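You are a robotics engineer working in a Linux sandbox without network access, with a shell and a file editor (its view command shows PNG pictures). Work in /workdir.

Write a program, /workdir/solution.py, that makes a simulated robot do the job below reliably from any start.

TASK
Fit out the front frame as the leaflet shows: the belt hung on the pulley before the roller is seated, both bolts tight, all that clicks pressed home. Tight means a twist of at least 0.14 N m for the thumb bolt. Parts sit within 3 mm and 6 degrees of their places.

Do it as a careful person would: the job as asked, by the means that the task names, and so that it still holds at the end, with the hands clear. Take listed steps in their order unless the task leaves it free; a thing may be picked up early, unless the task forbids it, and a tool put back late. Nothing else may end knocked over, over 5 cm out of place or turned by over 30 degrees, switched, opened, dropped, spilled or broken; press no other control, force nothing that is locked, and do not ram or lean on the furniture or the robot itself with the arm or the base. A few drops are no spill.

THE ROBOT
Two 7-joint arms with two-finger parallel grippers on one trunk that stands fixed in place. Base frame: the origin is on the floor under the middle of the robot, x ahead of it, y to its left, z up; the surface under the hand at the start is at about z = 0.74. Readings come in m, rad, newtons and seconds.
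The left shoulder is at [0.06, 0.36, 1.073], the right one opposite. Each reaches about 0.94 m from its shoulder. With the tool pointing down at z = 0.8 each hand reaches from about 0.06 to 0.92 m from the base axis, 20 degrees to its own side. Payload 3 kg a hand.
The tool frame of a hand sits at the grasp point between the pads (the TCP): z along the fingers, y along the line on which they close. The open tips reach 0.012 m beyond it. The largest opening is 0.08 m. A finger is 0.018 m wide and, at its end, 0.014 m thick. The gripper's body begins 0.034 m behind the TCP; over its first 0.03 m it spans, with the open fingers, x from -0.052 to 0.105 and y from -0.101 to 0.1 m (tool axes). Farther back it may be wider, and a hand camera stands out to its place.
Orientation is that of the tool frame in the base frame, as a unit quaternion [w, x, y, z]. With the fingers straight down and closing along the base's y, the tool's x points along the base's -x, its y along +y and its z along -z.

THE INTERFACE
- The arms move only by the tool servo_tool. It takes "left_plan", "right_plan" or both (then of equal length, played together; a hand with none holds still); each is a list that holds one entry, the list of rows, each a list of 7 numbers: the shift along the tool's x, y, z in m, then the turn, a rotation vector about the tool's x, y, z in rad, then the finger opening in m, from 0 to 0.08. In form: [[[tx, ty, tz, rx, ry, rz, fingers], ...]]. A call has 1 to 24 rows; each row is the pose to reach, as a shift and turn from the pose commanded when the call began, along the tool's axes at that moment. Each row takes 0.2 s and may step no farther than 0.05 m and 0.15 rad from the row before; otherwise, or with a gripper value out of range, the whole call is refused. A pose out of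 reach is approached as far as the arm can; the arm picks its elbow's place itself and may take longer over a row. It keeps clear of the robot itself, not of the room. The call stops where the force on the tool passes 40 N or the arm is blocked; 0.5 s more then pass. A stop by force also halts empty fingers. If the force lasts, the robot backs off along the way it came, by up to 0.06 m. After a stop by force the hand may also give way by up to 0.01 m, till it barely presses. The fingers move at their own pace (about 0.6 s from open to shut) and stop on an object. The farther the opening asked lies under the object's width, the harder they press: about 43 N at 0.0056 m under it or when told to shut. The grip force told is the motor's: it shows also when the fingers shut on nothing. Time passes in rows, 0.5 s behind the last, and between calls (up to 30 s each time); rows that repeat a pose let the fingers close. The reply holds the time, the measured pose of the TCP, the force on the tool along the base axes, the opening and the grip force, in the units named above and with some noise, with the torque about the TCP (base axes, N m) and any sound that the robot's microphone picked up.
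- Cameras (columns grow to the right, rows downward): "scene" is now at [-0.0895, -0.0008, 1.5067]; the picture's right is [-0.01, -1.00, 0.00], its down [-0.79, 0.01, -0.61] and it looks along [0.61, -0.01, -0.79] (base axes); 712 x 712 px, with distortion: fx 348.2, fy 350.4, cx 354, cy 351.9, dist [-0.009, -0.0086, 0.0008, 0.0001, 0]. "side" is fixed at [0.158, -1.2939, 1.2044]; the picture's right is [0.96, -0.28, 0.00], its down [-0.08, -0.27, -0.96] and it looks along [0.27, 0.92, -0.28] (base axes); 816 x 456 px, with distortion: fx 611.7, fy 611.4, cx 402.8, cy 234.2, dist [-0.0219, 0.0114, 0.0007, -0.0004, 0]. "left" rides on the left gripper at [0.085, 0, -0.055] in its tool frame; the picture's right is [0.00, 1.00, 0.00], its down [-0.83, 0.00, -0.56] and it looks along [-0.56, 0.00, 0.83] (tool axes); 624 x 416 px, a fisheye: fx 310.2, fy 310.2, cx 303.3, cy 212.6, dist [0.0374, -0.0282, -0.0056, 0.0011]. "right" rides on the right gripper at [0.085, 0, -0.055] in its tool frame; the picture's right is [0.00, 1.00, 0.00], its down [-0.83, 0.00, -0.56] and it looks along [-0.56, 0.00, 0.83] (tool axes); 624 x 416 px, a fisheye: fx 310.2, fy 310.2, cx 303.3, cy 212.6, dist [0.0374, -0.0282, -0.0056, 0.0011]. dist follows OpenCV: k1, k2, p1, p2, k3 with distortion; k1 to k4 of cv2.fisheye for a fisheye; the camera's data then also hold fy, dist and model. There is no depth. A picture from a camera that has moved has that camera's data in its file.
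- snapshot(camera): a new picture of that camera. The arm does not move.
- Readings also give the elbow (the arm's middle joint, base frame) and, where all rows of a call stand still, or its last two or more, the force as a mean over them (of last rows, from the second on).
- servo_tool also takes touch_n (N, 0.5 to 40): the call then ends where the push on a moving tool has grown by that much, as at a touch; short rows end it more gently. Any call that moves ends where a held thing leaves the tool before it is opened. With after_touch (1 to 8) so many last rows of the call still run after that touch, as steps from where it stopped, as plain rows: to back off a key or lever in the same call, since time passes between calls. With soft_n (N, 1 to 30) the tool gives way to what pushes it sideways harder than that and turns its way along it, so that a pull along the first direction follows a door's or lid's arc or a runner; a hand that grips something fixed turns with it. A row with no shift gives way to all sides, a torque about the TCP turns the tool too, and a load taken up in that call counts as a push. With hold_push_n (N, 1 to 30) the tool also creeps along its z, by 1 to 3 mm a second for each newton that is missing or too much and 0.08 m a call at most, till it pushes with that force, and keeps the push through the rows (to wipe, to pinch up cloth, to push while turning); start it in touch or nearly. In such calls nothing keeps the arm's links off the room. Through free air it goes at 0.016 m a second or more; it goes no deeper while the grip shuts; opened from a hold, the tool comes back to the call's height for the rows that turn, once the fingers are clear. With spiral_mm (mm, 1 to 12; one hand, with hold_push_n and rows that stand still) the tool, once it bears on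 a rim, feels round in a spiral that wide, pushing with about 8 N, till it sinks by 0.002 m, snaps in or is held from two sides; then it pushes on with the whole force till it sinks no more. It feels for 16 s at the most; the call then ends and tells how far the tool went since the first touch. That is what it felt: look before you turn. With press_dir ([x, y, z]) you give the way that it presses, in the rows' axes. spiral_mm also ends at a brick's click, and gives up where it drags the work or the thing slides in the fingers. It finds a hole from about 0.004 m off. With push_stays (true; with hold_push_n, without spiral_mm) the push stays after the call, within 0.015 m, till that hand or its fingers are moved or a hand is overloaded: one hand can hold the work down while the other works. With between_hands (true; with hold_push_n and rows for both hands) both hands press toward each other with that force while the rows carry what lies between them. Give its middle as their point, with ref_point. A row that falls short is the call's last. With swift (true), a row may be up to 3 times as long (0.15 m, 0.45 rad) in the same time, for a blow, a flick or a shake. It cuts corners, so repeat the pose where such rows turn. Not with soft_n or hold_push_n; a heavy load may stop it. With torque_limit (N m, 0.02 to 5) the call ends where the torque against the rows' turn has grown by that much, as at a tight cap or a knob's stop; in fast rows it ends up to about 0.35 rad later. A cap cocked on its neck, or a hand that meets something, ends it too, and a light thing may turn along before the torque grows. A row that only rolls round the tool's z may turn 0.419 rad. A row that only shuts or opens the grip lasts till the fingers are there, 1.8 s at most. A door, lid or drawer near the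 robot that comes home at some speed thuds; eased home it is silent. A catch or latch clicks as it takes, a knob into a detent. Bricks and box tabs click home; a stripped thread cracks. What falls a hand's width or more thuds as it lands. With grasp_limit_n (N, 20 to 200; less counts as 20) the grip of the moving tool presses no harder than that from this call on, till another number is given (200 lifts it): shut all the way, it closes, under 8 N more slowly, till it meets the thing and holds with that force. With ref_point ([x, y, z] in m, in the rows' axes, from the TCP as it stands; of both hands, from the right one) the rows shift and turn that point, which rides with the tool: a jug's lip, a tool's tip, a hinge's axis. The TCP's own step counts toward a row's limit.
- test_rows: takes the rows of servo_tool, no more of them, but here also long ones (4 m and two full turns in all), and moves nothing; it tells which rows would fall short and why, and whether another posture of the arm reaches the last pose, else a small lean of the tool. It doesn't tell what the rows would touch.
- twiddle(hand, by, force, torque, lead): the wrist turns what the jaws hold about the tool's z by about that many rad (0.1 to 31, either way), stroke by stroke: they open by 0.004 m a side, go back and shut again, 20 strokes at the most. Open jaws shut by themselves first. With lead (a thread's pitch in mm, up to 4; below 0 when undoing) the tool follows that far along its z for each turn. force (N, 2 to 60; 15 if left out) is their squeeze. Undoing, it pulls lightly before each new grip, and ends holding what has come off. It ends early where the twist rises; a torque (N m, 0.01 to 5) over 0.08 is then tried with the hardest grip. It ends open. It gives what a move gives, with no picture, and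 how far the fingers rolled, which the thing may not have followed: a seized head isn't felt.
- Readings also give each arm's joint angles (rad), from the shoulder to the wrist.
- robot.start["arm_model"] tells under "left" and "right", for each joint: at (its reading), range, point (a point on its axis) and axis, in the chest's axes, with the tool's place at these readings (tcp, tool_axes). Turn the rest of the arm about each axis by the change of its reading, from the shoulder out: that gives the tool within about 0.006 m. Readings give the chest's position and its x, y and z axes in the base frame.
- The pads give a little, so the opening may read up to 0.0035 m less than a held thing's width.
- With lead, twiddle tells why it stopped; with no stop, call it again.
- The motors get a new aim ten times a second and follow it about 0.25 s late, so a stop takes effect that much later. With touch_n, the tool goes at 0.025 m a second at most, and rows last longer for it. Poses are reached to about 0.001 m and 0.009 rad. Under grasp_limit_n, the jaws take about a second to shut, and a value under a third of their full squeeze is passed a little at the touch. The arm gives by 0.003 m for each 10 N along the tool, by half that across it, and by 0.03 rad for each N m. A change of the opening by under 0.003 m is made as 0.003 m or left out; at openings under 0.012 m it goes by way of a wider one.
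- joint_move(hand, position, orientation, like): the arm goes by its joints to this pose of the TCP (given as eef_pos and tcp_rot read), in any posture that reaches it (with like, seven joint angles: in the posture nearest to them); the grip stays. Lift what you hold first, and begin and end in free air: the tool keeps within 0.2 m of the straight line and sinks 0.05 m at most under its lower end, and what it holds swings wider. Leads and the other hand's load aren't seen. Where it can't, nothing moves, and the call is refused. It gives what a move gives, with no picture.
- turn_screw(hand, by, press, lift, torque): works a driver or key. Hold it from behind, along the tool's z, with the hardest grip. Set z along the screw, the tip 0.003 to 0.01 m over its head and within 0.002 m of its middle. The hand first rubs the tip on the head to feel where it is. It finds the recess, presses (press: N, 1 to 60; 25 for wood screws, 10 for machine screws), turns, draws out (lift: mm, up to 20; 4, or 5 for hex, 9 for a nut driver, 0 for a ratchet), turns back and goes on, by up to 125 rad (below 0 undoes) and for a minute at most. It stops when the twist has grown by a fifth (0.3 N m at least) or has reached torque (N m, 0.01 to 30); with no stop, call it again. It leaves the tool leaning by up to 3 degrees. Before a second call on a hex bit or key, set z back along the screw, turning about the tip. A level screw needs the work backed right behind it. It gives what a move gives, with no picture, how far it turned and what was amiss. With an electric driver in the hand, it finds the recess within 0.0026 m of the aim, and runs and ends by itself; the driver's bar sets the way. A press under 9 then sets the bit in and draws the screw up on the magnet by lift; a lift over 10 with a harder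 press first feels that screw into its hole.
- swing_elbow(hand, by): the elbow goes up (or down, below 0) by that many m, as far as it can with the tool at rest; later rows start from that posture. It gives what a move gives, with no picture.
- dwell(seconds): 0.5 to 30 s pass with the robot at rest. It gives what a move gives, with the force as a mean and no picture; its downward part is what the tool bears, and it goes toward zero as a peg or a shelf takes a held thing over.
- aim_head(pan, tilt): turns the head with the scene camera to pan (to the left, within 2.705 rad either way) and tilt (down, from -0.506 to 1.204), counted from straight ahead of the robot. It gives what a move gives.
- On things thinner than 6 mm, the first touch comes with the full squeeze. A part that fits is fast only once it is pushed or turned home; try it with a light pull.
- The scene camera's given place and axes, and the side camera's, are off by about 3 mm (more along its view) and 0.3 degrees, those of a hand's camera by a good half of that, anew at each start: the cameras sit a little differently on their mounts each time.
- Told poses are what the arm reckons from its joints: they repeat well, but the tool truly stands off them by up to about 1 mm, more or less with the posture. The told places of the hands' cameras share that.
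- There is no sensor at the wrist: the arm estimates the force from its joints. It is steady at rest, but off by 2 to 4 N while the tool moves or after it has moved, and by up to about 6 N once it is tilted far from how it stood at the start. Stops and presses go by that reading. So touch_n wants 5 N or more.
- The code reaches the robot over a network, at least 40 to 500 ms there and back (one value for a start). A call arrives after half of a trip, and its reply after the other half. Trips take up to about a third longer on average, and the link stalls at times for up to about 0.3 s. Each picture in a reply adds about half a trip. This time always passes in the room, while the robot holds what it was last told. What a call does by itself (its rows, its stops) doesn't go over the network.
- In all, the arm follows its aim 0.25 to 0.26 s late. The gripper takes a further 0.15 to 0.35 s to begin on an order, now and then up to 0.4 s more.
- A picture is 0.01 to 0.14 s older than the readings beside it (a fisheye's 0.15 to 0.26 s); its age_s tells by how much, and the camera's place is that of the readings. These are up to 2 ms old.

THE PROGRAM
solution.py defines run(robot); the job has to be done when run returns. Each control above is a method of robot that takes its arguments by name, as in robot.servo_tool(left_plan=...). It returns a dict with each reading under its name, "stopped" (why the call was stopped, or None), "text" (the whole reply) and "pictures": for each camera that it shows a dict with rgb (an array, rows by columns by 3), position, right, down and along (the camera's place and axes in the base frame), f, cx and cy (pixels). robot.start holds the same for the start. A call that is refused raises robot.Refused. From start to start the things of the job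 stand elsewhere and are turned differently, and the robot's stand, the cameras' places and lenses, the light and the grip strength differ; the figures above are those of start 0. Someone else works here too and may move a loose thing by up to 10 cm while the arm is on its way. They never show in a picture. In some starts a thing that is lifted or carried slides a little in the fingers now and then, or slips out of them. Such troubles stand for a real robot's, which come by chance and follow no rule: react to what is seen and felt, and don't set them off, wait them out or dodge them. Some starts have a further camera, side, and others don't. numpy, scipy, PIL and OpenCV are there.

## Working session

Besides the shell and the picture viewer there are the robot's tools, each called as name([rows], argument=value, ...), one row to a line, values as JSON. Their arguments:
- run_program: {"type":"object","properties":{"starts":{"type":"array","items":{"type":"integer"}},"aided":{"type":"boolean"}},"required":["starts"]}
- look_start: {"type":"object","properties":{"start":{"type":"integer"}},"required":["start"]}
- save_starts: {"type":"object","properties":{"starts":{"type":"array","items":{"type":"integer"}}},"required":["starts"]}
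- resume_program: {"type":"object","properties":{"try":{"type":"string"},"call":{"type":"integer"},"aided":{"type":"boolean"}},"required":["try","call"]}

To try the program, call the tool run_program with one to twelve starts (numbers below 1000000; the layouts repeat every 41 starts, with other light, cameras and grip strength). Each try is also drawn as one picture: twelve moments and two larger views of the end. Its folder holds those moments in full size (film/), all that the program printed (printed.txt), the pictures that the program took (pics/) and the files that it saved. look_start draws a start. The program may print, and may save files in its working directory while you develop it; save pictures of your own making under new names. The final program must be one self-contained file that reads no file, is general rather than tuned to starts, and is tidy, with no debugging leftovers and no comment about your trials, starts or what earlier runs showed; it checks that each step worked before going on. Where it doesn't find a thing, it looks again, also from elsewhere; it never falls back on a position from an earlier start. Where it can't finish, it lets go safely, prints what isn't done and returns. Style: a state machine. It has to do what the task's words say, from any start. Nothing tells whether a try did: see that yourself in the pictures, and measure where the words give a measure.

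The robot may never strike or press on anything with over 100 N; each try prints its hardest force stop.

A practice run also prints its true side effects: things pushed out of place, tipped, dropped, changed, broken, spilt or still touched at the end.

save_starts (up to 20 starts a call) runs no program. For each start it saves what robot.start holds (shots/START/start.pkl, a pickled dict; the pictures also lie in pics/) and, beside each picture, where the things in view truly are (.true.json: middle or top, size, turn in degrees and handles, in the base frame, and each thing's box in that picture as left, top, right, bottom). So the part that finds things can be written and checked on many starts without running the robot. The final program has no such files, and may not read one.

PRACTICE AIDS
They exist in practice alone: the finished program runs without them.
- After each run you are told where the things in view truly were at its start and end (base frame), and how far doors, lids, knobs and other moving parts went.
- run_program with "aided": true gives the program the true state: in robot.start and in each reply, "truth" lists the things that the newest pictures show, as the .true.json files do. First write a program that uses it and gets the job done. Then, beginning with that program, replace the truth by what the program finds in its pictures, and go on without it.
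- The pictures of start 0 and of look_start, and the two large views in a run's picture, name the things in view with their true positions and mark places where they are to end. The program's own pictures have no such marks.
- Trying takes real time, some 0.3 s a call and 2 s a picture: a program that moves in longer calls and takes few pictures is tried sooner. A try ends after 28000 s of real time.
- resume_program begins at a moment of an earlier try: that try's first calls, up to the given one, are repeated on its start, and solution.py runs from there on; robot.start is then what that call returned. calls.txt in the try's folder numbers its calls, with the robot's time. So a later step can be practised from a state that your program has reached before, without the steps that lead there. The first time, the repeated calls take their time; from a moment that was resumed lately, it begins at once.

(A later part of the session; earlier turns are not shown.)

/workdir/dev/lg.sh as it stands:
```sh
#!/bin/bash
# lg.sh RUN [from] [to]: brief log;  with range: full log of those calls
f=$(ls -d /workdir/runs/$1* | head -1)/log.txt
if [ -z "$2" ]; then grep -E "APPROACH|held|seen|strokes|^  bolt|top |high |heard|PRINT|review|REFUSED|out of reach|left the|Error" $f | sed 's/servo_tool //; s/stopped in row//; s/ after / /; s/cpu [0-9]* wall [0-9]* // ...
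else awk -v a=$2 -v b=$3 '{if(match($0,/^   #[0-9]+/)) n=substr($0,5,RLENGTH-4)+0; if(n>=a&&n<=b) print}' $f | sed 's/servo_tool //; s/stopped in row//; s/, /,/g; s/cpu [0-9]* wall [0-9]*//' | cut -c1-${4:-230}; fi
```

```bash
cd /workdir/dev; ./lg.sh 021_start7 600 700 170 | grep -v "torque_limit.*g=[0-9]* $" | cut -c1-170 | head -90
```

```text
   #600 right rows=6 t=1732 p=[-186.6,-21.6,76.2] F=[-2,0,-1] w=41.5 g=45 
== CARRY roller after #600 try 1 
   #601 right rows=6 t=1734 p=[-187.1,-21.9,100.2] F=[0,1,-13] w=41.5 g=45 
   #602 right rows=17 t=1738 p=[-59.6,-22.4,97.0] F=[-2,2,-14] w=41.5 g=45 
== LOWER roller after #602 try 1 
   #603 right rows=4 t=1739 p=[-59.4,-21.5,90.8] F=[-1,0,-12] w=41.5 g=45 
   #604 right rows=12 touch_n=8 t=1742 p=[-59.3,-22.2,79.1] F=[0,0,-12] w=41.5 g=45  9 (right hand): TOUCH
  high 2.06
  high 2.06
== RELEASE roller after #604 try 1 
   #605 right rows=6 t=1744 p=[-60.2,-21.6,79.0] F=[-1,1,0] w=48.5 g=0 
   #606 right rows=8 t=1747 p=[-60.6,-21.3,126.9] F=[-2,-2,-1] w=48.5 g=0 
== INSPECT roller after #606 try 1 
   #607 right rows=8 t=1749 p=[-59.8,-169.5,144.1] F=[-3,1,1] w=79.5 g=0 
   #608 snapshot right  
      TRUE drive roller [-60.0,0.0,74.0] yaw -90.00 tilt 0 [0.778,0.85]
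      TRUE ribbed belt [-60.0,-176.0,63.0] yaw 3.00 tilt 90 [0.742,0.865]
  seen [0.0,-0.1,0.0,0.0,0.0,0.0] 2.00 1.00
  review belt [-187.1,-180.9,62.0,-74.8,60.9,65.1] 0.16 1.00
== ADVANCE roller after #608 try 1 
== CHOOSE thumb bolt after #608 try 0 
== SEARCH thumb bolt after #608 try 1 
   #609 test_rows right rows=2 every row is in reach
   #610 right rows=9 t=1753 p=[-228.7,-171.8,163.1] F=[-2,0,-2] w=79.5 g=0 
   #611 snapshot right  
  search 1 0.39 ['belt']
  leads []
== SEARCH thumb bolt after #611 try 1 
   #612 test_rows right rows=6 every row is in reach
   #613 right rows=17 t=1759 p=[-144.5,-112.9,193.6] F=[-2,1,-1] w=79.5 g=0 
   #614 snapshot right  
  search 2 0.21 ['belt']
  leads []
== SEARCH thumb bolt after #614 try 1 
   #615 test_rows right rows=2 every row is in reach
   #616 right rows=10 t=1764 p=[-76.4,111.6,163.7] F=[-2,0,2] w=79.5 g=0 
   #617 snapshot right  
  search 3 0.16 ['belt']
  leads [(0.25,[-70.0,-190.0,50.0]),(0.22,[-266.0,-172.0,50.0]),(0.21,[41.0,239.0,5.0])]
== EXAMINE thumb bolt after #617 try 1 
   #618 test_rows right rows=3 every row is in reach
   #619 right rows=12 t=1768 p=[-75.1,-191.5,163.1] F=[-2,0,1] w=79.5 g=0 
   #620 snapshot right  
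      TRUE thumb bolt [25.0,405.0,23.0] yaw -90.00 tilt 0 [0.743,0.783]
   #621 test_rows right rows=2 every row is in reach
   #622 right rows=7 t=1772 p=[-117.1,-190.6,153.0] F=[-1,0,1] w=79.5 g=0 
   #623 snapshot right  
      TRUE thumb bolt [25.0,405.0,23.0] yaw -90.00 tilt 0 [0.743,0.783]
   #624 test_rows right rows=12 every row is in reach
   #625 right rows=24 t=1778 p=[-47.0,-177.3,153.6] F=[-1,1,0] w=79.5 g=0 
   #626 right rows=9 t=1781 p=[-27.3,-173.7,153.2] F=[-4,1,-1] w=79.5 g=0 
   #627 snapshot right  
      TRUE thumb bolt [25.0,405.0,23.0] yaw -90.00 tilt 0 [0.743,0.783]
  examined belt [-60.2,-171.3,63.4,66.8,-74.4,77.6] centre [ -60. -176.   63.] tilt 89.81 1.49 0.82
== SEARCH thumb bolt after #627 try 1 
== CHOOSE thumb bolt after #627 try 1 
   #628 test_rows right rows=10 every row is in reach
== APPROACH thumb bolt after #628 try 2  | right cost 0.59 piece [25.2,-404.6,2.5,0.0,-0.0,-0.0] hold [-0.0,0.0,41.0,0.0,-0.0,0.0] open 36.00 way 2 
   #629 right rows=11 t=1791 p=[24.6,-405.4,112.7] F=[-3,-1,1] w=79.5 g=0 
   #630 snapshot right  
      TRUE thumb bolt [25.0,405.0,23.0] yaw -90.00 tilt 0 [0.743,0.783]
  seen [-0.5,-0.1,-0.1,-0.0,-0.0,0.0] 2.07 0.84
== GRASP thumb bolt after #630 try 2 
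   #631 right rows=20 touch_n=8 t=1797 p=[24.5,-404.9,43.9] F=[-3,1,-1] w=36.1 g=0 
   #632 right rows=6 t=1799 p=[24.5,-404.9,43.9] F=[-3,1,-1] w=23.6 g=45 
== CARRY thumb bolt after #632 try 2 
   #633 right rows=6 t=1801 p=[24.9,-404.2,68.4] F=[-1,0,0] w=23.6 g=45 
   #634 right rows=16 t=1805 p=[-59.6,-210.5,131.1] F=[-1,0,-1] w=23.6 g=45 
   #635 snapshot right  
      TRUE thumb bolt [25.0,405.0,23.0] yaw -90.00 tilt 0 [0.743,0.783]
held 1.39 [-0.2,-0.0,0.3] 1.47 [-1.7,1.0,-0.2] 1.47 [-1.7,1.0,-0.2]
== LOWER thumb bolt after #635 try 2 
   #636 right rows=4 t=1808 p=[-59.7,-210.1,125.7] F=[-2,0,0] w=23.6 g=45 
   #637 right rows=19 touch_n=8 t=1811 p=[-59.9,-210.1,103.5] F=[0,0,1] w=23.6 g=45  13 (right hand): TOUCH
  high 5.95
  high 5.95
== TIGHTEN thumb bolt after #637 try 2 
   #638 right rows=11 t=1814 p=[-59.1,-210.4,103.3] F=[1,1,-1] w=23.6 g=45 
   #639 right rows=6 t=1817 p=[-60.1,-210.2,103.2] F=[-2,0,1] w=30.6 g=0 
   #640 right rows=6 t=1819 p=[-60.1,-210.2,103.2] F=[-2,0,2] w=30.6 g=0 
   #641 right rows=4 t=1820 p=[-61.1,-210.2,97.1] F=[-2,1,-1] w=30.6 g=0 
   #643 right rows=11 torque_limit=0.25 t=1826 p=[-58.0,-212.8,97.2] F=[-2,-2,1] w=24.1 g=45  5 (right hand): the torque grew by the amount asked; the commanded pose is n
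   #644 right rows=6 t=1829 p=[-59.1,-212.7,96.9] F=[-1,1,-1] w=30.8 g=0 
   #645 right rows=14 t=1832 p=[-62.1,-212.3,97.0] F=[-5,-6,3] w=30.7 g=0 
   #648 right rows=11 torque_limit=0.25 t=1843 p=[-58.9,-211.7,96.9] F=[-2,2,-1] w=23.6 g=45  5 (right hand): the torque grew by the amount asked; the commanded pose is n
   #649 right rows=6 t=1846 p=[-59.0,-212.5,97.0] F=[-2,-1,-2] w=30.5 g=0 
   #650 right rows=14 t=1849 p=[-62.5,-212.2,96.6] F=[-7,-8,1] w=30.6 g=0 
   #652 right rows=11 torque_limit=0.25 t=1855 p=[-58.5,-212.2,97.3] F=[-1,0,1] w=23.6 g=46  5 (right hand): the torque grew by the amount asked; the commanded pose is no
   #653 right rows=6 t=1858 p=[-59.6,-212.6,96.9] F=[-2,-1,1] w=30.4 g=0 
   #654 right rows=14 t=1861 p=[-61.7,-212.1,96.8] F=[-6,-7,3] w=30.4 g=0 
```

```bash
cd /workdir/dev; grep -n -A16 "def hang" src_v2/60_job.py; grep -n "BELT_WAY\|BELT_ON" src_v2/*.py; grep -n -B1 -A22 "^def locate(" src/3*.py
```

```text
247:    def hang(self):
248-        """Thread the belt onto the pulley; where it catches, back out the same way."""
249-        hand, transfer = self.hand, self.transfer
250-        way = [shifted(transfer.goal, shift) @ transfer.hold for shift in BELT_WAY]
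251-        if hand.feel(*way, pace=3 * MM):
252-            hand.move(*[tool for tool in way[::-1] if tool[1, 3] < hand.pose[1, 3]], way[0], pace=3 * MM)
253-            raise Hindered("it caught on its way")
254-        return State.RELEASE
255-
256-    def tighten(self):
257-        """Turn the bolt in short strokes, which keep the fingers off the roller, until its twist stops them."""
258-        hand, stops = self.hand, 0
259-        head = apply(self.held if self.holding else self.seat, BOLT.shape.high * Z)
260-        middle = min((tool_pose(np.r_[head[:2], self.seat[2, 3] + 40 * MM], side * 90 * DEG) for side in SIDES),
261-                     key=hand.strain)
262-        if self.holding:
263-            hand.move(shifted(middle, (hand.pose - middle)[2, 3] * Z) @ pose(turn=BOLT_SWEEP / 2 * Z), pace=SLOW)
src_v2/20_models.py:137:BELT_ON_PULLEY, BELT_SAG = at_mm(0, -163, 0) @ pose(turn=90 * DEG * X) @ at_mm(0, 0, -4.7), 14 * MM
src_v2/20_models.py:139:BELT_WAY = np.array([(-10, -80, 3), (-10, -35, 3), (-2, -22, 3), (3, -22, 3), (6, -17, 2), (7, -4, 1), (10, -1, 0),
src_v2/20_models.py:144:    return shifted(roller @ BELT_ON_PULLEY, -BELT_SAG * Z)
src_v2/50_plan.py:114:    goal, best = roller @ BELT_ON_PULLEY, Transfer()
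src_v2/60_job.py:217:            self.travel(hand, shifted(transfer.goal, BELT_WAY[0]) @ transfer.hold)
src_v2/60_job.py:250:        way = [shifted(transfer.goal, shift) @ transfer.hold for shift in BELT_WAY]
src/35_find.py-135-
src/35_find.py:136:def locate(kind, guess, views, others, reach):
src/35_find.py-137-    """Match a part close to a guess. The roller, which its cradle and its seat keep in line, is told by its end."""
src/35_find.py-138-    if kind is not ROLLER:
src/35_find.py-139-        return settle(kind, guess, views, others, reach)
src/35_find.py-140-    match = settle(ROLLER_END, guess, views, [*others, Body(ROLLER.shape.painted, guess)], 2 * reach)
src/35_find.py-141-    shift = apply(match.pose - guess, ROLLER_END.shape.centre)
src/35_find.py-142-    return Match(shifted(guess, shift * Y), match.score, match.share)
src/35_find.py-143-
src/35_find.py-144-
src/35_find.py-145-def candidates(kind, views, others):
src/35_find.py-146-    """Matches of a kind of part wherever it may be, the likelier places first."""
src/35_find.py-147-    if kind.paint and not kind.stands:
src/35_find.py-148-        for _, place in likely_places(Body(kind.shape.painted, ORIGIN), kind.paint, FLOOR, views, others)[:5]:
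src/35_find.py-149-            match = settle(kind, pose(place), views, others, 5 * MM + kind.shape.radius / 6, HEADINGS)
src/35_find.py-150-            if off_edge(match.pose[:3, 3]) > 6 * MM:
src/35_find.py-151-                yield match
src/35_find.py-152-
src/35_find.py-153-
src/35_find.py-154-@cache
src/35_find.py-155-def attitudes(kind):
src/35_find.py-156-    """Turns that cover the ways in which a part may lie: on each face at every heading, and leaning."""
src/35_find.py-157-    found, alike = [], np.array([turn @ roll for turn in kind.turns for roll in kind.rolls])[:, :3, :3]
src/35_find.py-158-    known = np.zeros((1, 3, 3))
```

```bash
cd /workdir/dev; ./lg.sh 021_start7 592 600 170 | cut -c1-170 ; ./lg.sh 021_start7 641 820 200 | grep -v "rows=6 \|rows=14 " | sed -E 's/right rows=11 torque_limit=0.25 t=[0-9]+ //; s/\(right hand\): the torque grew.*/TQ/' | cut -c1-100 | awk 'NR<16 || NR>40' | head -70; echo; ./lg.sh 021_start8 456 520 200 | sed -E 's/right rows=11 torque_limit=0.25 t=[0-9]+ //; s/\(right hand\): the torque grew.*/TQ/; s/hardest press.*38 N//' | cut -c1-120 | head -75
```

```text
   #592 snapshot left  
      TRUE drive roller [-187.0,0.0,73.0] yaw -90.00 tilt 18 [0.768,0.859]
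      TRUE ribbed belt [-187.0,-176.0,62.0] yaw 3.00 tilt 90 [0.749,0.856]
  examined belt [-187.1,-180.9,62.0,-74.8,60.9,65.1] centre [-187. -176.   62.] tilt 89.55 1.74 0.93
== SEARCH belt after #592 try 14 
== CHOOSE belt after #592 try 14 
PRINT SKIPPED belt
== CHOOSE roller after #592 try 0 
   #593 left rows=24 t=1714 p=[58.1,554.3,329.4] F=[0,0,0] w=79.9 g=0 
   #594 left rows=6 t=1716 p=[-0.8,655.1,352.7] F=[0,1,-1] w=79.9 g=0 
   #595 test_rows right rows=10 every row is in reach
== APPROACH roller after #595 try 1  | right cost 3.02 piece [-187.0,1.5,73.0,0.0,0.0,0.0] hold [-0.0,-22.0,3.0,0.0,-0.0,90.0] open 54.00 way 2 
   #596 right rows=19 t=1721 p=[-186.4,-168.4,142.7] F=[-3,-2,-1] w=80.0 g=0 
   #597 snapshot right  
      TRUE drive roller [-187.0,0.0,73.0] yaw -90.00 tilt 18 [0.768,0.859]
      TRUE ribbed belt [-187.0,-176.0,62.0] yaw 3.00 tilt 90 [0.749,0.856]
  seen [0.0,-1.4,0.0,0.0,0.0,0.0] 1.16 1.00
== GRASP roller after #597 try 1 
   #598 right rows=8 t=1724 p=[-187.1,-21.8,145.5] F=[-1,-1,0] w=54.0 g=0 
   #599 right rows=20 touch_n=8 t=1729 p=[-186.6,-21.5,76.2] F=[-3,1,-2] w=54.0 g=0 
   #600 right rows=6 t=1732 p=[-186.6,-21.6,76.2] F=[-2,0,-1] w=41.5 g=45 
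== CARRY roller after #600 try 1 
   #641 right rows=4 t=1820 p=[-61.1,-210.2,97.1] F=[-2,1,-1] w=30.6 g=0 
   #642 p=[-60.8,-209.8,96.8] F=[-2,0,0] w=30.8 g=0 
   #643 p=[-58.0,-212.8,97.2] F=[-2,-2,1] w=24.1 g=45  5 TQ
   #646 p=[-60.1,-211.7,96.8] F=[1,-6,2] w=29.9 g=0 
   #647 p=[-60.0,-211.8,96.7] F=[2,-6,1] w=30.0 g=0 
   #648 p=[-58.9,-211.7,96.9] F=[-2,2,-1] w=23.6 g=45  5 TQ
   #651 p=[-59.5,-212.1,97.2] F=[0,-5,0] w=30.1 g=0 
   #652 p=[-58.5,-212.2,97.3] F=[-1,0,1] w=23.6 g=46  5 TQ
   #655 p=[-60.2,-211.7,96.7] F=[0,-6,-1] w=29.8 g=0 
   #656 p=[-58.5,-211.9,97.2] F=[0,0,2] w=23.8 g=45  5 TQ
   #659 p=[-58.5,-212.1,96.9] F=[-5,-1,4] w=24.2 g=44  5 TQ
   #662 p=[-59.9,-211.8,96.3] F=[0,-3,1] w=30.1 g=0 
   #663 p=[-59.1,-212.5,96.6] F=[-1,-3,1] w=30.7 g=0  4 TQ
   #666 p=[-57.7,-212.9,97.4] F=[-1,-4,1] w=23.8 g=45  5 TQ
   #669 p=[-57.8,-212.8,96.7] F=[-2,-6,0] w=23.8 g=45  5 TQ
== TIGHTEN thumb bolt after #722 try 6 
   #726 right rows=7 t=2055 p=[-60.0,-210.0,96.7] F=[-4,0,7] w=31.0 g=0 
   #727 p=[-58.1,-213.2,97.4] F=[-4,-1,1] w=23.8 g=45  5 TQ
   #729 right rows=13 t=2063 p=[-61.1,-211.8,96.6] F=[-6,-8,1] w=30.4 g=0 
   #730 p=[-59.1,-211.7,96.2] F=[-1,-7,1] w=30.2 g=0 
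   #731 p=[-57.7,-213.1,96.5] F=[-5,-5,0] w=23.9 g=45  5 TQ
   #734 p=[-57.0,-213.8,97.2] F=[-7,-5,1] w=23.8 g=45  5 TQ
   #737 p=[-57.8,-213.2,97.4] F=[-9,-8,4] w=24.2 g=44  5 TQ
   #740 p=[-56.7,-210.1,97.6] F=[-1,-2,2] w=30.8 g=0  4 TQ
   #742 right rows=13 t=2099 p=[-60.9,-211.8,96.5] F=[-5,-6,3] w=30.5 g=0 
   #743 p=[-57.2,-213.3,96.9] F=[-2,-2,1] w=23.8 g=44  5 TQ
   #746 p=[-57.7,-212.8,96.7] F=[-4,-1,0] w=23.8 g=45  5 TQ
   #749 p=[-57.0,-213.6,97.4] F=[-3,-7,-1] w=23.8 g=45  5 TQ
   #752 p=[-56.9,-214.1,97.4] F=[-5,-5,0] w=23.8 g=45  5 TQ
   #755 p=[-57.5,-213.4,97.5] F=[-6,-8,0] w=23.8 g=45  5 TQ
  strokes 11 stops 4
== RELEASE thumb bolt after #755 try 6 
   #757 right rows=8 t=2139 p=[-56.2,-210.7,147.9] F=[-2,2,-1] w=30.8 g=0 
== PRESS thumb bolt after #757 try 6 
   #758 right rows=4 t=2141 p=[-60.1,-210.6,133.9] F=[0,2,-1] w=0.0 g=35 
   #759 right rows=19 touch_n=8 t=2144 p=[-59.7,-210.5,112.5] F=[-2,2,0] w=0.0 g=35  14 (right hand)
  top 3.95
  top 3.95
   #760 right rows=7 t=2147 p=[-60.3,-210.0,148.8] F=[-2,0,0] w=0.0 g=35 
== TIGHTEN thumb bolt after #760 try 10 
   #761 right rows=16 t=2151 p=[-60.1,-210.0,136.6] F=[-2,0,0] w=0.0 g=35 
   #764 right rows=8 t=2157 p=[-56.7,-208.9,108.6] F=[-2,1,7] w=31.0 g=0  7 (right hand): the force 
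   #765 p=[-57.6,-208.9,107.9] F=[-2,1,-1] w=30.9 g=0 
   #767 right rows=5 t=2166 p=[-60.2,-210.3,96.8] F=[-2,-1,3] w=30.9 g=0 
   #768 p=[-59.2,-211.2,97.9] F=[-5,-2,2] w=23.8 g=45  5 TQ
   #771 p=[-58.6,-211.0,99.5] F=[-4,-4,8] w=30.5 g=0 
   #772 p=[-58.9,-211.4,99.7] F=[-4,-7,12] w=30.5 g=0 
   #773 p=[-59.8,-213.9,98.0] F=[-4,-17,8] w=30.1 g=0 
   #774 p=[-59.7,-213.9,96.8] F=[-4,-14,5] w=29.9 g=0 
   #775 p=[-59.5,-213.6,97.5] F=[-4,-11,6] w=30.1 g=0 
   #776 p=[-59.2,-213.3,97.7] F=[-2,-11,6] w=30.1 g=0 
   #777 p=[-59.2,-213.1,97.7] F=[-2,-11,6] w=30.0 g=0 
   #778 p=[-58.6,-213.7,97.5] F=[-2,-13,5] w=30.1 g=0 
   #779 p=[-58.6,-213.6,97.6] F=[-1,-13,6] w=30.1 g=0 
   #780 p=[-58.5,-213.4,97.8] F=[-1,-12,6] w=30.0 g=0 
   #781 p=[-59.1,-213.5,97.5] F=[-2,-14,4] w=29.8 g=0 
   #782 p=[-59.1,-213.4,97.3] F=[-5,-13,4] w=30.1 g=0 
   #783 p=[-58.7,-212.9,97.8] F=[-1,-12,4] w=30.0 g=0 
   #784 p=[-58.8,-213.2,97.6] F=[-3,-11,4] w=30.1 g=0 
   #785 p=[-58.4,-211.9,98.1] F=[-2,-8,8] w=29.9 g=0 
   #786 p=[-58.6,-212.9,97.8] F=[-3,-10,4] w=30.0 g=0 
   #787 p=[-59.0,-212.6,98.1] F=[-1,-11,4] w=29.9 g=0 
   #788 p=[-59.4,-213.1,97.5] F=[-4,-11,4] w=30.2 g=0 
   #789 p=[-59.3,-213.2,97.2] F=[-4,-12,4] w=30.0 g=0 
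   #790 p=[-59.5,-213.2,97.1] F=[-4,-13,4] w=30.1 g=0 
   #791 p=[-59.0,-212.9,97.4] F=[-5,-10,5] w=30.1 g=0 
   #792 p=[-59.2,-212.9,97.2] F=[-2,-12,4] w=30.1 g=0 
   #793 p=[-59.8,-213.0,97.2] F=[-5,-10,3] w=30.2 g=0 
   #794 p=[-59.2,-212.8,97.4] F=[-5,-12,5] w=30.4 g=0 
   #795 p=[-59.3,-213.1,97.2] F=[-6,-12,4] w=30.2 g=0 

   #456 right rows=6 t=1107 p=[-126.5,-175.2,75.0] F=[-1,1,-1] w=9.0 g=0 
   #457 right rows=13 t=1110 p=[-130.0,-232.1,120.6] F=[0,2,-2] w=8.7 g=0 
== INSPECT belt after #457 try 5 
   #458 right rows=4 t=1113 p=[-129.9,-232.1,120.6] F=[0,2,-2] w=79.8 g=0 
   #459 snapshot right  
      TRUE drive roller [-187.0,-1.0,73.0] yaw -90.00 tilt 18 [0.768,0.859]
      TRUE ribbed belt [-187.0,-177.0,62.0] yaw 8.00 tilt 96 [0.732,0.873]
  seen [-1.0,0.2,4.5,0.7,6.6,-0.0] 1.40 0.84
== ADVANCE belt after #459 try 5 
== CHOOSE roller after #459 try 0 
   #460 test_rows right rows=10 every row is in reach
== APPROACH roller after #460 try 1  | right cost 4.50 piece [-187.0,-0.4,73.0,0.0,0.0,0.0] hold [-0.0,-22.0,3.0,0.0,-0.
   #461 right rows=11 t=1116 p=[-187.2,-170.4,142.8] F=[0,-1,-2] w=79.8 g=0 
   #462 snapshot right  
      TRUE drive roller [-187.0,-1.0,73.0] yaw -90.00 tilt 18 [0.768,0.859]
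      TRUE ribbed belt [-187.0,-177.0,62.0] yaw 8.00 tilt 96 [0.732,0.873]
  seen [0.0,-0.9,0.0,0.0,0.0,0.0] 0.98 1.00
== GRASP roller after #462 try 1 
   #463 right rows=8 t=1119 p=[-187.8,-22.9,144.8] F=[0,-2,-1] w=54.0 g=0 
   #464 right rows=20 touch_n=8 t=1124 p=[-187.1,-23.4,75.7] F=[0,-1,1] w=54.0 g=0 
   #465 right rows=6 t=1126 p=[-185.9,-23.6,75.9] F=[3,-1,2] w=41.7 g=33 
== CARRY roller after #465 try 1 
   #466 right rows=6 t=1129 p=[-187.5,-23.5,100.4] F=[0,-1,-14] w=41.7 g=33 
   #467 right rows=9 t=1132 p=[-60.2,-21.8,96.5] F=[-1,0,-14] w=41.7 g=33 
== LOWER roller after #467 try 1 
   #468 right rows=4 t=1133 p=[-60.2,-21.7,90.3] F=[0,-1,-13] w=41.7 g=33 
   #469 right rows=12 touch_n=8 t=1136 p=[-59.3,-22.0,79.5] F=[4,-2,-12] w=41.7 g=33  |  9 (right hand): TOUCH
  high 2.50
  high 2.50
== RELEASE roller after #469 try 1 
   #470 right rows=6 t=1139 p=[-59.8,-21.9,79.1] F=[1,-1,-2] w=48.6 g=0 
   #471 right rows=8 t=1141 p=[-60.3,-21.9,126.8] F=[0,0,-3] w=48.6 g=0 
== INSPECT roller after #471 try 1 
   #472 right rows=8 t=1143 p=[-60.0,-170.2,144.5] F=[1,1,-2] w=79.5 g=0 
   #473 snapshot right  
      TRUE drive roller [-60.0,0.0,74.0] yaw -90.00 tilt 0 [0.778,0.85]
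      TRUE ribbed belt [-60.0,-177.0,63.0] yaw 8.00 tilt 94 [0.734,0.873]
  seen [0.0,-0.5,0.0,0.0,0.0,0.0] 1.97 1.00
== ADVANCE roller after #473 try 1 
== CHOOSE thumb bolt after #473 try 0 
   #474 test_rows right rows=6 every row is in reach
== APPROACH thumb bolt after #474 try 1  | right cost 0.04 piece [25.2,-404.5,2.7,-0.0,0.0,0.0] hold [-0.0,0.0,41.0,0.0,
   #475 right rows=10 t=1147 p=[25.7,-404.5,113.9] F=[1,1,0] w=79.5 g=0 
   #476 snapshot right  
      TRUE thumb bolt [25.0,405.0,23.0] yaw -90.00 tilt 0 [0.743,0.783]
  seen [0.0,2.3,-0.0,-0.0,-0.0,-0.0] 1.63 0.84
== GRASP thumb bolt after #476 try 1 
   #477 right rows=20 touch_n=8 t=1152 p=[25.4,-401.8,44.6] F=[1,-1,0] w=35.7 g=0 
   #478 right rows=6 t=1154 p=[25.3,-401.6,44.8] F=[0,-2,-1] w=24.0 g=33 
== CARRY thumb bolt after #478 try 1 
   #479 right rows=6 t=1156 p=[25.9,-402.4,68.9] F=[1,0,-5] w=24.0 g=33 
   #480 right rows=16 t=1160 p=[-59.5,-210.3,131.4] F=[0,-1,-1] w=24.0 g=34 
   #481 snapshot right  
      TRUE thumb bolt [25.0,405.0,23.0] yaw -90.00 tilt 0 [0.743,0.783]
held 1.45 [0.7,0.2,0.6] 1.37 [-2.3,3.0,0.3] 1.42 [-1.3,2.0,4.5]
== LOWER thumb bolt after #481 try 1 
   #482 right rows=4 t=1163 p=[-59.5,-209.1,125.7] F=[0,0,0] w=24.0 g=33 
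   #483 right rows=19 touch_n=8 t=1165 p=[-59.4,-209.3,119.2] F=[0,-1,-2] w=24.0 g=33  |  6 (right hand): TOUCH
  high 21.45
   #484 right rows=8 hold_push_n=12 spiral_mm=4 t=1169 p=[-58.9,-208.1,102.8] F=[0,-1,0] w=23.7 g=33 the right tool went
  high 5.05
== TIGHTEN thumb bolt after #484 try 1 
   #485 right rows=9 t=1172 p=[-58.4,-208.3,102.9] F=[4,3,-4] w=23.7 g=33 
   #486 right rows=6 t=1175 p=[-58.3,-208.3,102.9] F=[0,0,-2] w=30.6 g=0 
   #487 right rows=6 t=1176 p=[-58.3,-208.3,102.9] F=[0,0,-2] w=30.6 g=0 
   #488 right rows=4 t=1178 p=[-60.9,-209.6,96.3] F=[0,0,-1] w=30.6 g=0 
   #489 p=[-60.9,-209.5,96.7] F=[0,0,-2] w=30.9 g=0 
   #490 p=[-61.4,-209.1,96.4] F=[1,0,-1] w=30.6 g=0 
   #491 p=[-61.3,-209.1,96.8] F=[0,0,-2] w=30.9 g=0 
   #492 p=[-61.3,-209.8,96.1] F=[0,0,-3] w=30.9 g=0 
   #493 p=[-59.4,-210.8,96.9] F=[-1,-1,-1] w=30.9 g=0  |  4 TQ
   #494 right rows=6 t=1200 p=[-59.4,-210.7,96.8] F=[-1,0,-2] w=30.9 g=0 
   #495 right rows=13 t=1203 p=[-60.7,-211.4,97.3] F=[-4,-7,-1] w=30.6 g=0 
   #496 p=[-59.3,-210.4,96.6] F=[1,-6,-1] w=30.3 g=0 
   #497 p=[-60.0,-210.2,96.9] F=[2,-6,-1] w=30.0 g=0 
```

```bash
cd /workdir/dev; cat src/45_bench.py; cat t17.py
```

```text
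# ------------------------------------------------------------------ what is known of the bench

@dataclass(eq=False)
class Piece:
    """One part. It has no pose while it is in a hand or not found."""
    kind: Kind
    pose: np.ndarray = None
    fitted: bool = False
    last: np.ndarray = None     # where it was last known
    fell: bool = False
    sought: bool = False


class Bench:
    """The things on the table, and ways for a hand among them."""

    def __init__(self):
        self.fixtures = [Body(shape, ORIGIN) for shape in (FRAME, STANDS, NEXT_JOB, TABLE)]
        self.pieces = [Piece(kind) for kind, _ in STEPS]

    @property
    def found(self):
        return self.fixtures[-1].shape is LEAFLET_STAND

    def bodies(self, *but):
        return self.fixtures + [Body(p.kind.shape, p.pose) for p in self.pieces if p.pose is not None and p not in but]

    def look(self, hand, held=()):
        bodies = [*self.bodies(), *held]
        view = hand.look(bodies[1:])
        table = FLOOR[::2, ::2].reshape(-1, 3) * (1, 1, 0) + 2 * MM * Z
        view.balance(table[view.shows(table, bodies)])
        return view

    @property
    def missing(self):
        return [piece for piece in self.pieces if piece.pose is None and not piece.fitted]

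    @property
    def loose(self):
        return [piece for piece in self.pieces if piece.pose is not None and not piece.fitted]

    def first(self, kind):
        return next(piece for piece in self.pieces if piece.kind is kind)

    def lose(self, piece):
        piece.last, piece.pose, piece.fell, piece.sought = piece.pose, None, False, False
        if piece.kind is ROLLER and self.first(BELT).fitted:
            self.first(BELT).pose = None

    def lay(self, piece, place):
        piece.pose = place
        if piece.kind is ROLLER and self.first(BELT).fitted:
            self.first(BELT).pose = hanging_belt(place)

    def discover(self, views, least):
        """Give the missing pieces that should be upright the best matches that the views hold for them."""
        def standing():
            return [piece for piece in self.missing if not piece.fell and (piece.last is None or tilt_of(piece.last) < 20 * DEG)]

        for piece in standing():
            for stand in (stand for stand in piece.kind.stands if fits(piece.kind, stand, self.bodies())):
                match = locate(piece.kind, stand, views, self.bodies(), 3 * MM)
                note("  stand", piece.kind.name, p6(match.pose), match.score, match.share)  #DBG
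                if piece.pose is None and match.score > least - 0.35 and match.share > 0.25:
                    piece.pose = match.pose
        while standing():
            wanted, matches = Counter(piece.kind for piece in standing()), []
            for kind, count in wanted.items():
                for match in candidates(kind, views, self.bodies()):
                    matches.append((match, kind))
                    count -= match.score > CLEAR_MATCH
                    if not count:
                        break
            for match, kind in sorted(matches, key=lambda found: -found[0].score):
                piece = next((piece for piece in standing() if piece.kind is kind), None)
                note("  match", kind.name, p6(match.pose), match.score, match.share, piece is not None) if match.score > 0.6 else 0  #DBG
                if piece and match.score > least and match.share > 0.25 and fits(kind, match.pose, self.bodies()):
                    piece.pose = match.pose
            if len(standing()) == wanted.total():
                break

    def review(self, view, but=None):
        """Forget the places of loose pieces that are no longer there."""
        for piece in self.loose:
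            if piece is not but and np.linalg.norm(piece.pose[:3, 3] - view.eye) < SIGHT_RANGE:
                sights = sights_of(Body(piece.kind.shape, piece.pose), [view], self.bodies(piece), piece.kind.paint)
                steps = ticks(3 * MM, 1 * MM)
                match = judged(sights, best_shift(sights, piece.pose, grid(steps, steps, 0))[0])
                note("  review", piece.kind.name, p6(piece.pose), match.score, match.share) if match.share > 0.6 and match.score < 0.9 else 0  #DBG
                if match.share > 0.6 and match.score < NO_MATCH:
                    self.lose(piece)


class Hunt:
    """One search for the missing pieces: the views so far, and how much each spot is still worth a look."""

    MOST_LOOKS = 14

    def __init__(self, bench):
        self.bench, self.views, self.followed = bench, [], []
        self.spots = FLOOR[1::3, 1::3].reshape(-1, 3) + 12 * MM * Z
        self.worth = np.full(len(self.spots), 0.01)
        for piece in bench.missing:
            piece.sought = True
            self.worth += self.odds(piece, self.spots)
        self.worth /= self.worth.sum()

    @staticmethod
    def odds(piece, spots):
        if piece.last is None:
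            return np.where(spots[..., 0] < 0.24, 1, 0.2) * (spots[..., 2] < 20 * MM)
        return np.exp(-(np.linalg.norm((spots - piece.last[:3, 3])[..., :2], axis=-1) / 0.12) ** 2)

    @property
    def over(self):
        return not self.bench.missing or len(self.views) == self.MOST_LOOKS

    def take(self, view):
        self.views.append(view)
        self.bench.review(view)
        near = np.linalg.norm(self.spots - view.eye, axis=1) < SIGHT_RANGE
        self.worth[near & view.shows(self.spots, self.bench.bodies())] *= 0.15
        note("  search", len(self.views), self.worth.sum(), [p.kind.name for p in self.bench.missing][:5])  #DBG
        if self.worth.sum() < 0.2:
            self.bench.discover(self.views, FAIR_MATCH)

    def next_lead(self):
        """A missing piece and the place most worth a close look for it, if there is one. A cue that has misled counts less."""
        leads = []
        for piece in self.bench.missing:
            if self.worth.sum() < 0.3 and (piece.last is not None or len(self.views) > self.MOST_LOOKS / 2):
                followed = [(cue, point) for kind, cue, point in self.followed if kind is piece.kind]
                for clarity, cue, point in likely_points(piece.kind, self.views, self.bench.bodies()):
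                    clarity *= 0.5 + 0.5 * self.odds(piece, point)
                    if clarity > 0.8 / (1 + len(self.views)) and all(np.linalg.norm(point - old) > 20 * MM for _, old in followed):
                        leads.append((clarity * 0.85 ** sum(old is cue for old, _ in followed), piece, cue, point))
        note("  leads", [(round(float(s), 2), (p / MM).round().tolist()) for s, *_, p in sorted(leads, key=itemgetter(0))[::-1][:3]])  #DBG
        if not leads:
            return None
        _, piece, cue, point = max(leads, key=itemgetter(0))
        self.followed.append((piece.kind, cue, point))
        return piece, point


def fits(kind, place, bodies):
    """Whether a part could be at this pose without reaching into something else."""
    core = 0.7 * kind.shape.painted.skin + 0.3 * kind.shape.painted.centre
    return gaps(apply(place, core), bodies, 1 * MM).min() > -1 * MM


def room(poses, opening, bodies, load=()):
    """The least gap that the hand and what it holds keep from the bodies at these poses. That of the hand's
    body counts a third."""
    fingers, rest = gripper(round(opening / MM))
    near = gaps(apply_each(poses, np.vstack([fingers.skin, *load])), bodies, 12 * MM)
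    return min(near.min(), gaps(apply_each(poses, rest.skin), bodies, 36 * MM).min() / 3)


def arm_fits(hand, tool, bodies):
    return gaps(hand.limbs(tool), bodies, 60 * MM).min() > 56 * MM


def route(hand, start, end, bodies, load=()):
    """Poses that lead from start to end, like a string drawn taut over what lies between them."""
    def least_lift(T):
        for lift in np.arange(0, 0.36, 0.02):
            if room([shifted(T, lift * Z)], hand.opening, bodies, load) > 10 * MM and arm_fits(hand, shifted(T, lift * Z), bodies):
                return lift
        raise Hindered("no free way for the hand")

    count = 2 + int(distance_between(start, end) / (20 * MM) + angle_between(start, end) / (12 * DEG))
    marks = hand.between(start, end, np.linspace(0, 1, count))
    lifts, bends = maximum_filter1d([least_lift(T) for T in marks], 3), [0]
    while bends[-1] < count - 1:
        k = bends[-1]
        bends.append(max(range(k + 1, count), key=lambda j: (lifts[j] - lifts[k] - 2 * MM) / (j - k)))
    return [*[shifted(marks[k], lifts[k] * Z) for k in bends if lifts[k]], end]


def lookouts(hands, spots, worth, bodies):
    """Hands and tool poses to look from, first those that would show the most worth of the spots."""
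    options = []
    for eye in grid(np.arange(-0.33, 0.3, 0.1), ticks(0.45, 0.1125), 0.25):
        open_to = np.linalg.norm(spots - eye, axis=1) < SIGHT_RANGE
        open_to[open_to] = ~hidden(eye, spots[open_to], bodies)
        for hand, yaw, lean in itertools.product(hands, np.arange(0, 360, 45) * DEG, (0, -25 * DEG)):
            tool = tool_pose(eye, yaw, lean) @ pose(-hand.lens[:3, 3])
            if open_to.any() and eye[1] * hand.side > -0.15 and hand.strain(tool) < 0.92:
                hand.field.pose = tool @ hand.lens
                gain = worth[open_to] @ hand.field.shows(spots[open_to], [])
                effort = np.linalg.norm(hand.posture(tool) - hand.posture(hand.aim))
                options.append((gain / (1 + 0.1 * effort), hand, tool))
    return [option[1:] for option in sorted(options, key=itemgetter(0), reverse=True)]


def close_ups(hands, point, size, views, bodies):
    """Hands and tool poses for a close look at a point, first those that add the most to the views so far."""
    around, options = point + grid((-8, 8), (-8, 8), (0, 8)) * MM, []
    for hand, yaw, lean, away in itertools.product(hands, np.arange(0, 360, 20) * DEG, (-12 * DEG, 10 * DEG), (0.13, 0.19)):
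        away += min(size, 0.1)
        tool = tool_pose(point, yaw, lean) @ pose(-apply(hand.lens, away * Z))
        if hand.strain(tool) < 0.95:
            eye = apply(tool, hand.lens[:3, 3])
            novelty = min([np.linalg.norm(unit(eye - point) - unit(view.eye - point)) for view in views], default=1 - lean)
            effort = distance_between(tool, hand.aim) + 0.1 * angle_between(tool, hand.aim)
            options.append(((1.1 - hidden(eye, around, bodies).mean()) * novelty / away / (2 + effort), hand, tool))
    return [option[1:] for option in sorted(options, key=itemgetter(0), reverse=True)]
from lib import *
hold = tool_pose((48.2 * MM, 0, 14.5 * MM), 90 * DEG, -45 * DEG) @ pose(-3 * MM * Z)
R=ROLLER.stands[0]; goal=shifted(R@BELT_ON_PULLEY,BELT_WAY[-1,:3]*MM); way=belt_way(goal,hold)[::-1]
clear = shifted(way[-1], (0, -14 * MM, 3 * MM))
def rep(way,w):
  f,r=gripper(w)
  for A,B in zip(way,way[1:]):
    P=[blend(A,B,s) for s in np.linspace(0,1,8)]
    g=lambda pts,b: gaps(apply_each(P,pts),[b],.03).min()/MM
    fs=np.concatenate([s.skin(.001) for s in f.solids])
    print(p6(B)[:3].round(1),'finger/frame %.1f finger/roller %.1f body/frame %.1f body/roller %.1f ring/roller %.1f'%(g(fs,Body(FRAME,ORIGIN)),g(fs,Body(ROLLER.shape,R)),g(r.skin,Body(FRAME,ORIGIN)),g(r.skin,Body(ROLLER.shape,R)),g(apply(inverse(hold),BELT.shape.solids[0].skin(.001)),Body(ROLLER.shape,R))))
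rep(way,3); print(); rep([way[-1],clear,clear@pose(-.06*Z)],9)
```

```bash
cd /workdir/dev; sed -n 1,135p src/35_find.py | grep -n "^def \|^class \|^[A-Z_, ]* = " ; sed -n '/^def settle/,/^def locate(/p' src/35_find.py; sed -n '153,239p' src/35_find.py; grep -n -A14 "^class Match" src/*.py
```

```text
5:SIGHT_RANGE = 0.4       # from how far a hand's camera still tells the parts apart
6:CELL = 6 * MM
7:HEADINGS = np.arange(0, 180, 15) * DEG
8:NO_MATCH, WEAK_MATCH, FAIR_MATCH, CLEAR_MATCH = 0.5, 0.9, 1.1, 1.3
11:def floor_height(points):
16:def floor_grid(cell):
23:FLOOR = floor_grid(CELL)
26:def resting(shape, attitude):
31:def find_frame(view):
44:def find_leaflet(view):
56:def nudge(shape, place, views, others, reach, turn):
63:def likely_places(painted, paint, floor, views, others):
90:def likely_points(kind, views, others):
104:class Match:
115:def judged(sights, place):
119:def settle(kind, guess, views, others, reach, yaws=(0,)):
def settle(kind, guess, views, others, reach, yaws=(0,)):
    """Match a resting part near a guess: shifted by up to reach, and turned by about one of the yaws."""
    def sights_at(T):
        return sights_of(Body(kind.shape, T), views, others, kind.paint)

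    def spun(T, angles):
        return [turned(T, yaw * Z, apply(T, kind.shape.centre)) for yaw in ((0,) if kind.spins(T) else angles)]

    steps = ticks(reach, 1.5 * MM)
    place, _ = max((best_shift(sights_at(T), T, grid(steps, steps, 0)) for T in spun(guess, yaws)), key=itemgetter(1))
    sights, steps = sights_at(place), ticks(min(reach, kind.shape.radius / 8), 1 * MM)
    fine = ticks(min(9 * DEG, 10 * MM / kind.shape.radius), 1.7 * MM / kind.shape.radius)
    place, _ = max((best_shift(sights, T, grid(steps, steps, 0)) for T in spun(place, fine)), key=itemgetter(1))
    sights, spread = sights_at(place), spread_of((2, 2, 0.2), (0.1, 0.1, 0.01 if kind.spins(place) else 4))
    return judged(sights, fit(sights, place, place, spread, pose(apply(place, kind.shape.centre)))[0])


def locate(kind, guess, views, others, reach):

@cache
def attitudes(kind):
    """Turns that cover the ways in which a part may lie: on each face at every heading, and leaning."""
    found, alike = [], np.array([turn @ roll for turn in kind.turns for roll in kind.rolls])[:, :3, :3]
    known = np.zeros((1, 3, 3))
    for tilt, spin in itertools.product((0, 180, 90, 30, 150, 60, 120), (0, 90)):
        for yaw in range(0, 360, 30 if tilt % 90 else 15):
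            turn = pose(turn=yaw * DEG * Z) @ pose(turn=tilt * DEG * Y) @ pose(turn=spin * DEG * Z)
            if (known * turn[:3, :3]).sum((1, 2)).max() < 1 + 2 * np.cos(10 * DEG):
                found.append(turn @ pose(-kind.shape.centre))
                known = np.concatenate([known, turn[:3, :3] @ alike])
    return found


def hollowness(kind, place, views, others):
    """Whether the views show the dark inside of a part where its mouth would be, from -1 to 1."""
    if not kind.mouth:
        return 0
    points, bodies = apply(place, kind.mouth.skin(3 * MM)), [*others, Body(kind.shape, place)]
    shades = np.concatenate([view.sample(view.shades, view.project(points[view.shows(points, bodies)])) for view in views])
    return np.clip((0.07 - np.percentile(shades.mean(1), 25)) / 0.04, -1, 1) if len(shades) > len(points) / 2 else 0


def locate_fallen(kind, point, views, others, last, fell):
    """Match a part that rests anyhow near a point. Where it looks alike either way up, the way it was last decides."""
    def sights_at(T, among=views):
        return sights_of(Body(kind.shape, T), among, others, kind.colour)

    def unsupported(place, shift=0):
        return np.abs(gaps(apply(place, kind.shape.rims) + shift, others, 8 * MM).min(-1))

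    def tried(start):
        resting_shifts = shifts[unsupported(start, shifts[:, None]) < 2.5 * MM]
        return best_shift(sights_at(start, coarse), start, resting_shifts) if len(resting_shifts) else (start, 0)

    def refined(place, rounds, spread):
        for among in rounds:
            place, _ = fit(sights_at(place, among), place, place, spread, pose(apply(place, kind.shape.centre)))
        return place

    def polished(place, turn):
        start = turned(place, turn, apply(place, kind.shape.centre))
        start, _ = best_shift(sights_at(start), start, grid(*3 * [ticks(6, 1.2)]) * MM)
        return refined(start, (views, views), spread_of(1, 5))

    def merit(place):
        sights, same_way_up = sights_at(place), place[:3, 2] @ (Z if last is None else last[:3, 2])
        length = sum(len(sight.points) * sight.spacing / MM for sight in sights)
        return (agreement(sights, [place])[0] + 0.35 * np.log(1 + length) + (0.003 if fell else 0.03) * same_way_up
                + 0.15 * hollowness(kind, place, views, others) - 0.1 * max(unsupported(place) / MM - 1.5, 0))

    step = (3 if kind.shape.radius < 30 * MM else 4) * MM
    coarse, shifts = [view.shrunk(3) for view in views], grid(ticks(6, 1) * step, ticks(6, 1) * step, ticks(15, 3) * MM)
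    others = [body for body in others if np.linalg.norm(body.centre - point) < body.shape.radius + kind.shape.radius + 0.1]
    starts = sorted((tried(shifted(T, point)) for T in attitudes(kind)), key=itemgetter(1))
    places = [refined(T, (coarse, coarse, views), spread_of(3, 10)) for T, _ in starts[-24:]]
    upright = settle(kind, pose(point * (1, 1, 0) + floor_height(point) * Z), views, others, 6 * step, HEADINGS).pose
    best = max(upright, *places, key=merit)
    best = max((polished(best, 9 * DEG * axis) for axis in (0 * Z, X, -X, Y, -Y, Z, -Z)), key=merit)
    best = max(best, turned(best, np.pi * best[:3, 0], apply(best, kind.shape.centre)), key=merit)
    best = upright if tilt_of(best) < 20 * DEG and merit(upright) > merit(best) - 0.1 else best
    best = min((best @ roll for roll in kind.rolls), key=tilt_of)
    return judged(sights_at(best) if unsupported(best) < 4 * MM else [], best)


def locate_held(kind, expected, tool, view, others):
    """Match a part between the fingers. That it has slid or tipped there is believed only on clear evidence."""
    def sights_at(T):
        return sights_of(Body(kind.shape, T), [view], others, kind.colour)

    def refined(start):
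        place = start
        for _ in range(2):
            place, _ = fit(sights_at(place), place, start, spread_of((0.7, 0.5, 0.25), (0.3, 0.7, 0.5)), pads)
        return judged(sights_at(place), place)

    def slid(angle):
        start = turned(expected, angle * tool[:3, 1], pads[:3, 3])
        return refined(best_shift(sights_at(start), start, shifts @ tool[:3, :3].T)[0])

    pads, shifts = tool @ pose(3 * MM * Z), grid(ticks(6, 1), ticks(0.7, 0.7), ticks(6, 1)) * MM
    shifts = shifts[np.linalg.norm(shifts, axis=1) < 6.2 * MM]
    matches = [refined(expected), slid(0), max(map(slid, ticks(25, 5) * DEG), key=attrgetter("score"))]
    note("held", *[x for m in matches for x in (m.score, np.array(p6(inverse(pads) @ m.pose @ inverse(expected) @ pads))[[0, 2, 4]].tolist())])  #DBG
    locate_held.dbg = matches  #DBG
    return matches[np.argmax([match.score - doubt for match, doubt in zip(matches, (0, 0.3, 0.5))])]
src/35_find.py:104:class Match:
src/35_find.py-105-    """A pose for a part, how well the views agree with it, and how much of the part the best one shows."""
src/35_find.py-106-    pose: np.ndarray
src/35_find.py-107-    score: float
src/35_find.py-108-    share: float
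src/35_find.py-109-
src/35_find.py-110-    @property
src/35_find.py-111-    def absent(self):
src/35_find.py-112-        return self.share > 0.3 and self.score < NO_MATCH + 0.1
src/35_find.py-113-
src/35_find.py-114-
src/35_find.py-115-def judged(sights, place):
src/35_find.py-116-    return Match(place, agreement(sights, [place])[0], max((s.share for s in sights), default=0))
src/35_find.py-117-
src/35_find.py-118-
```

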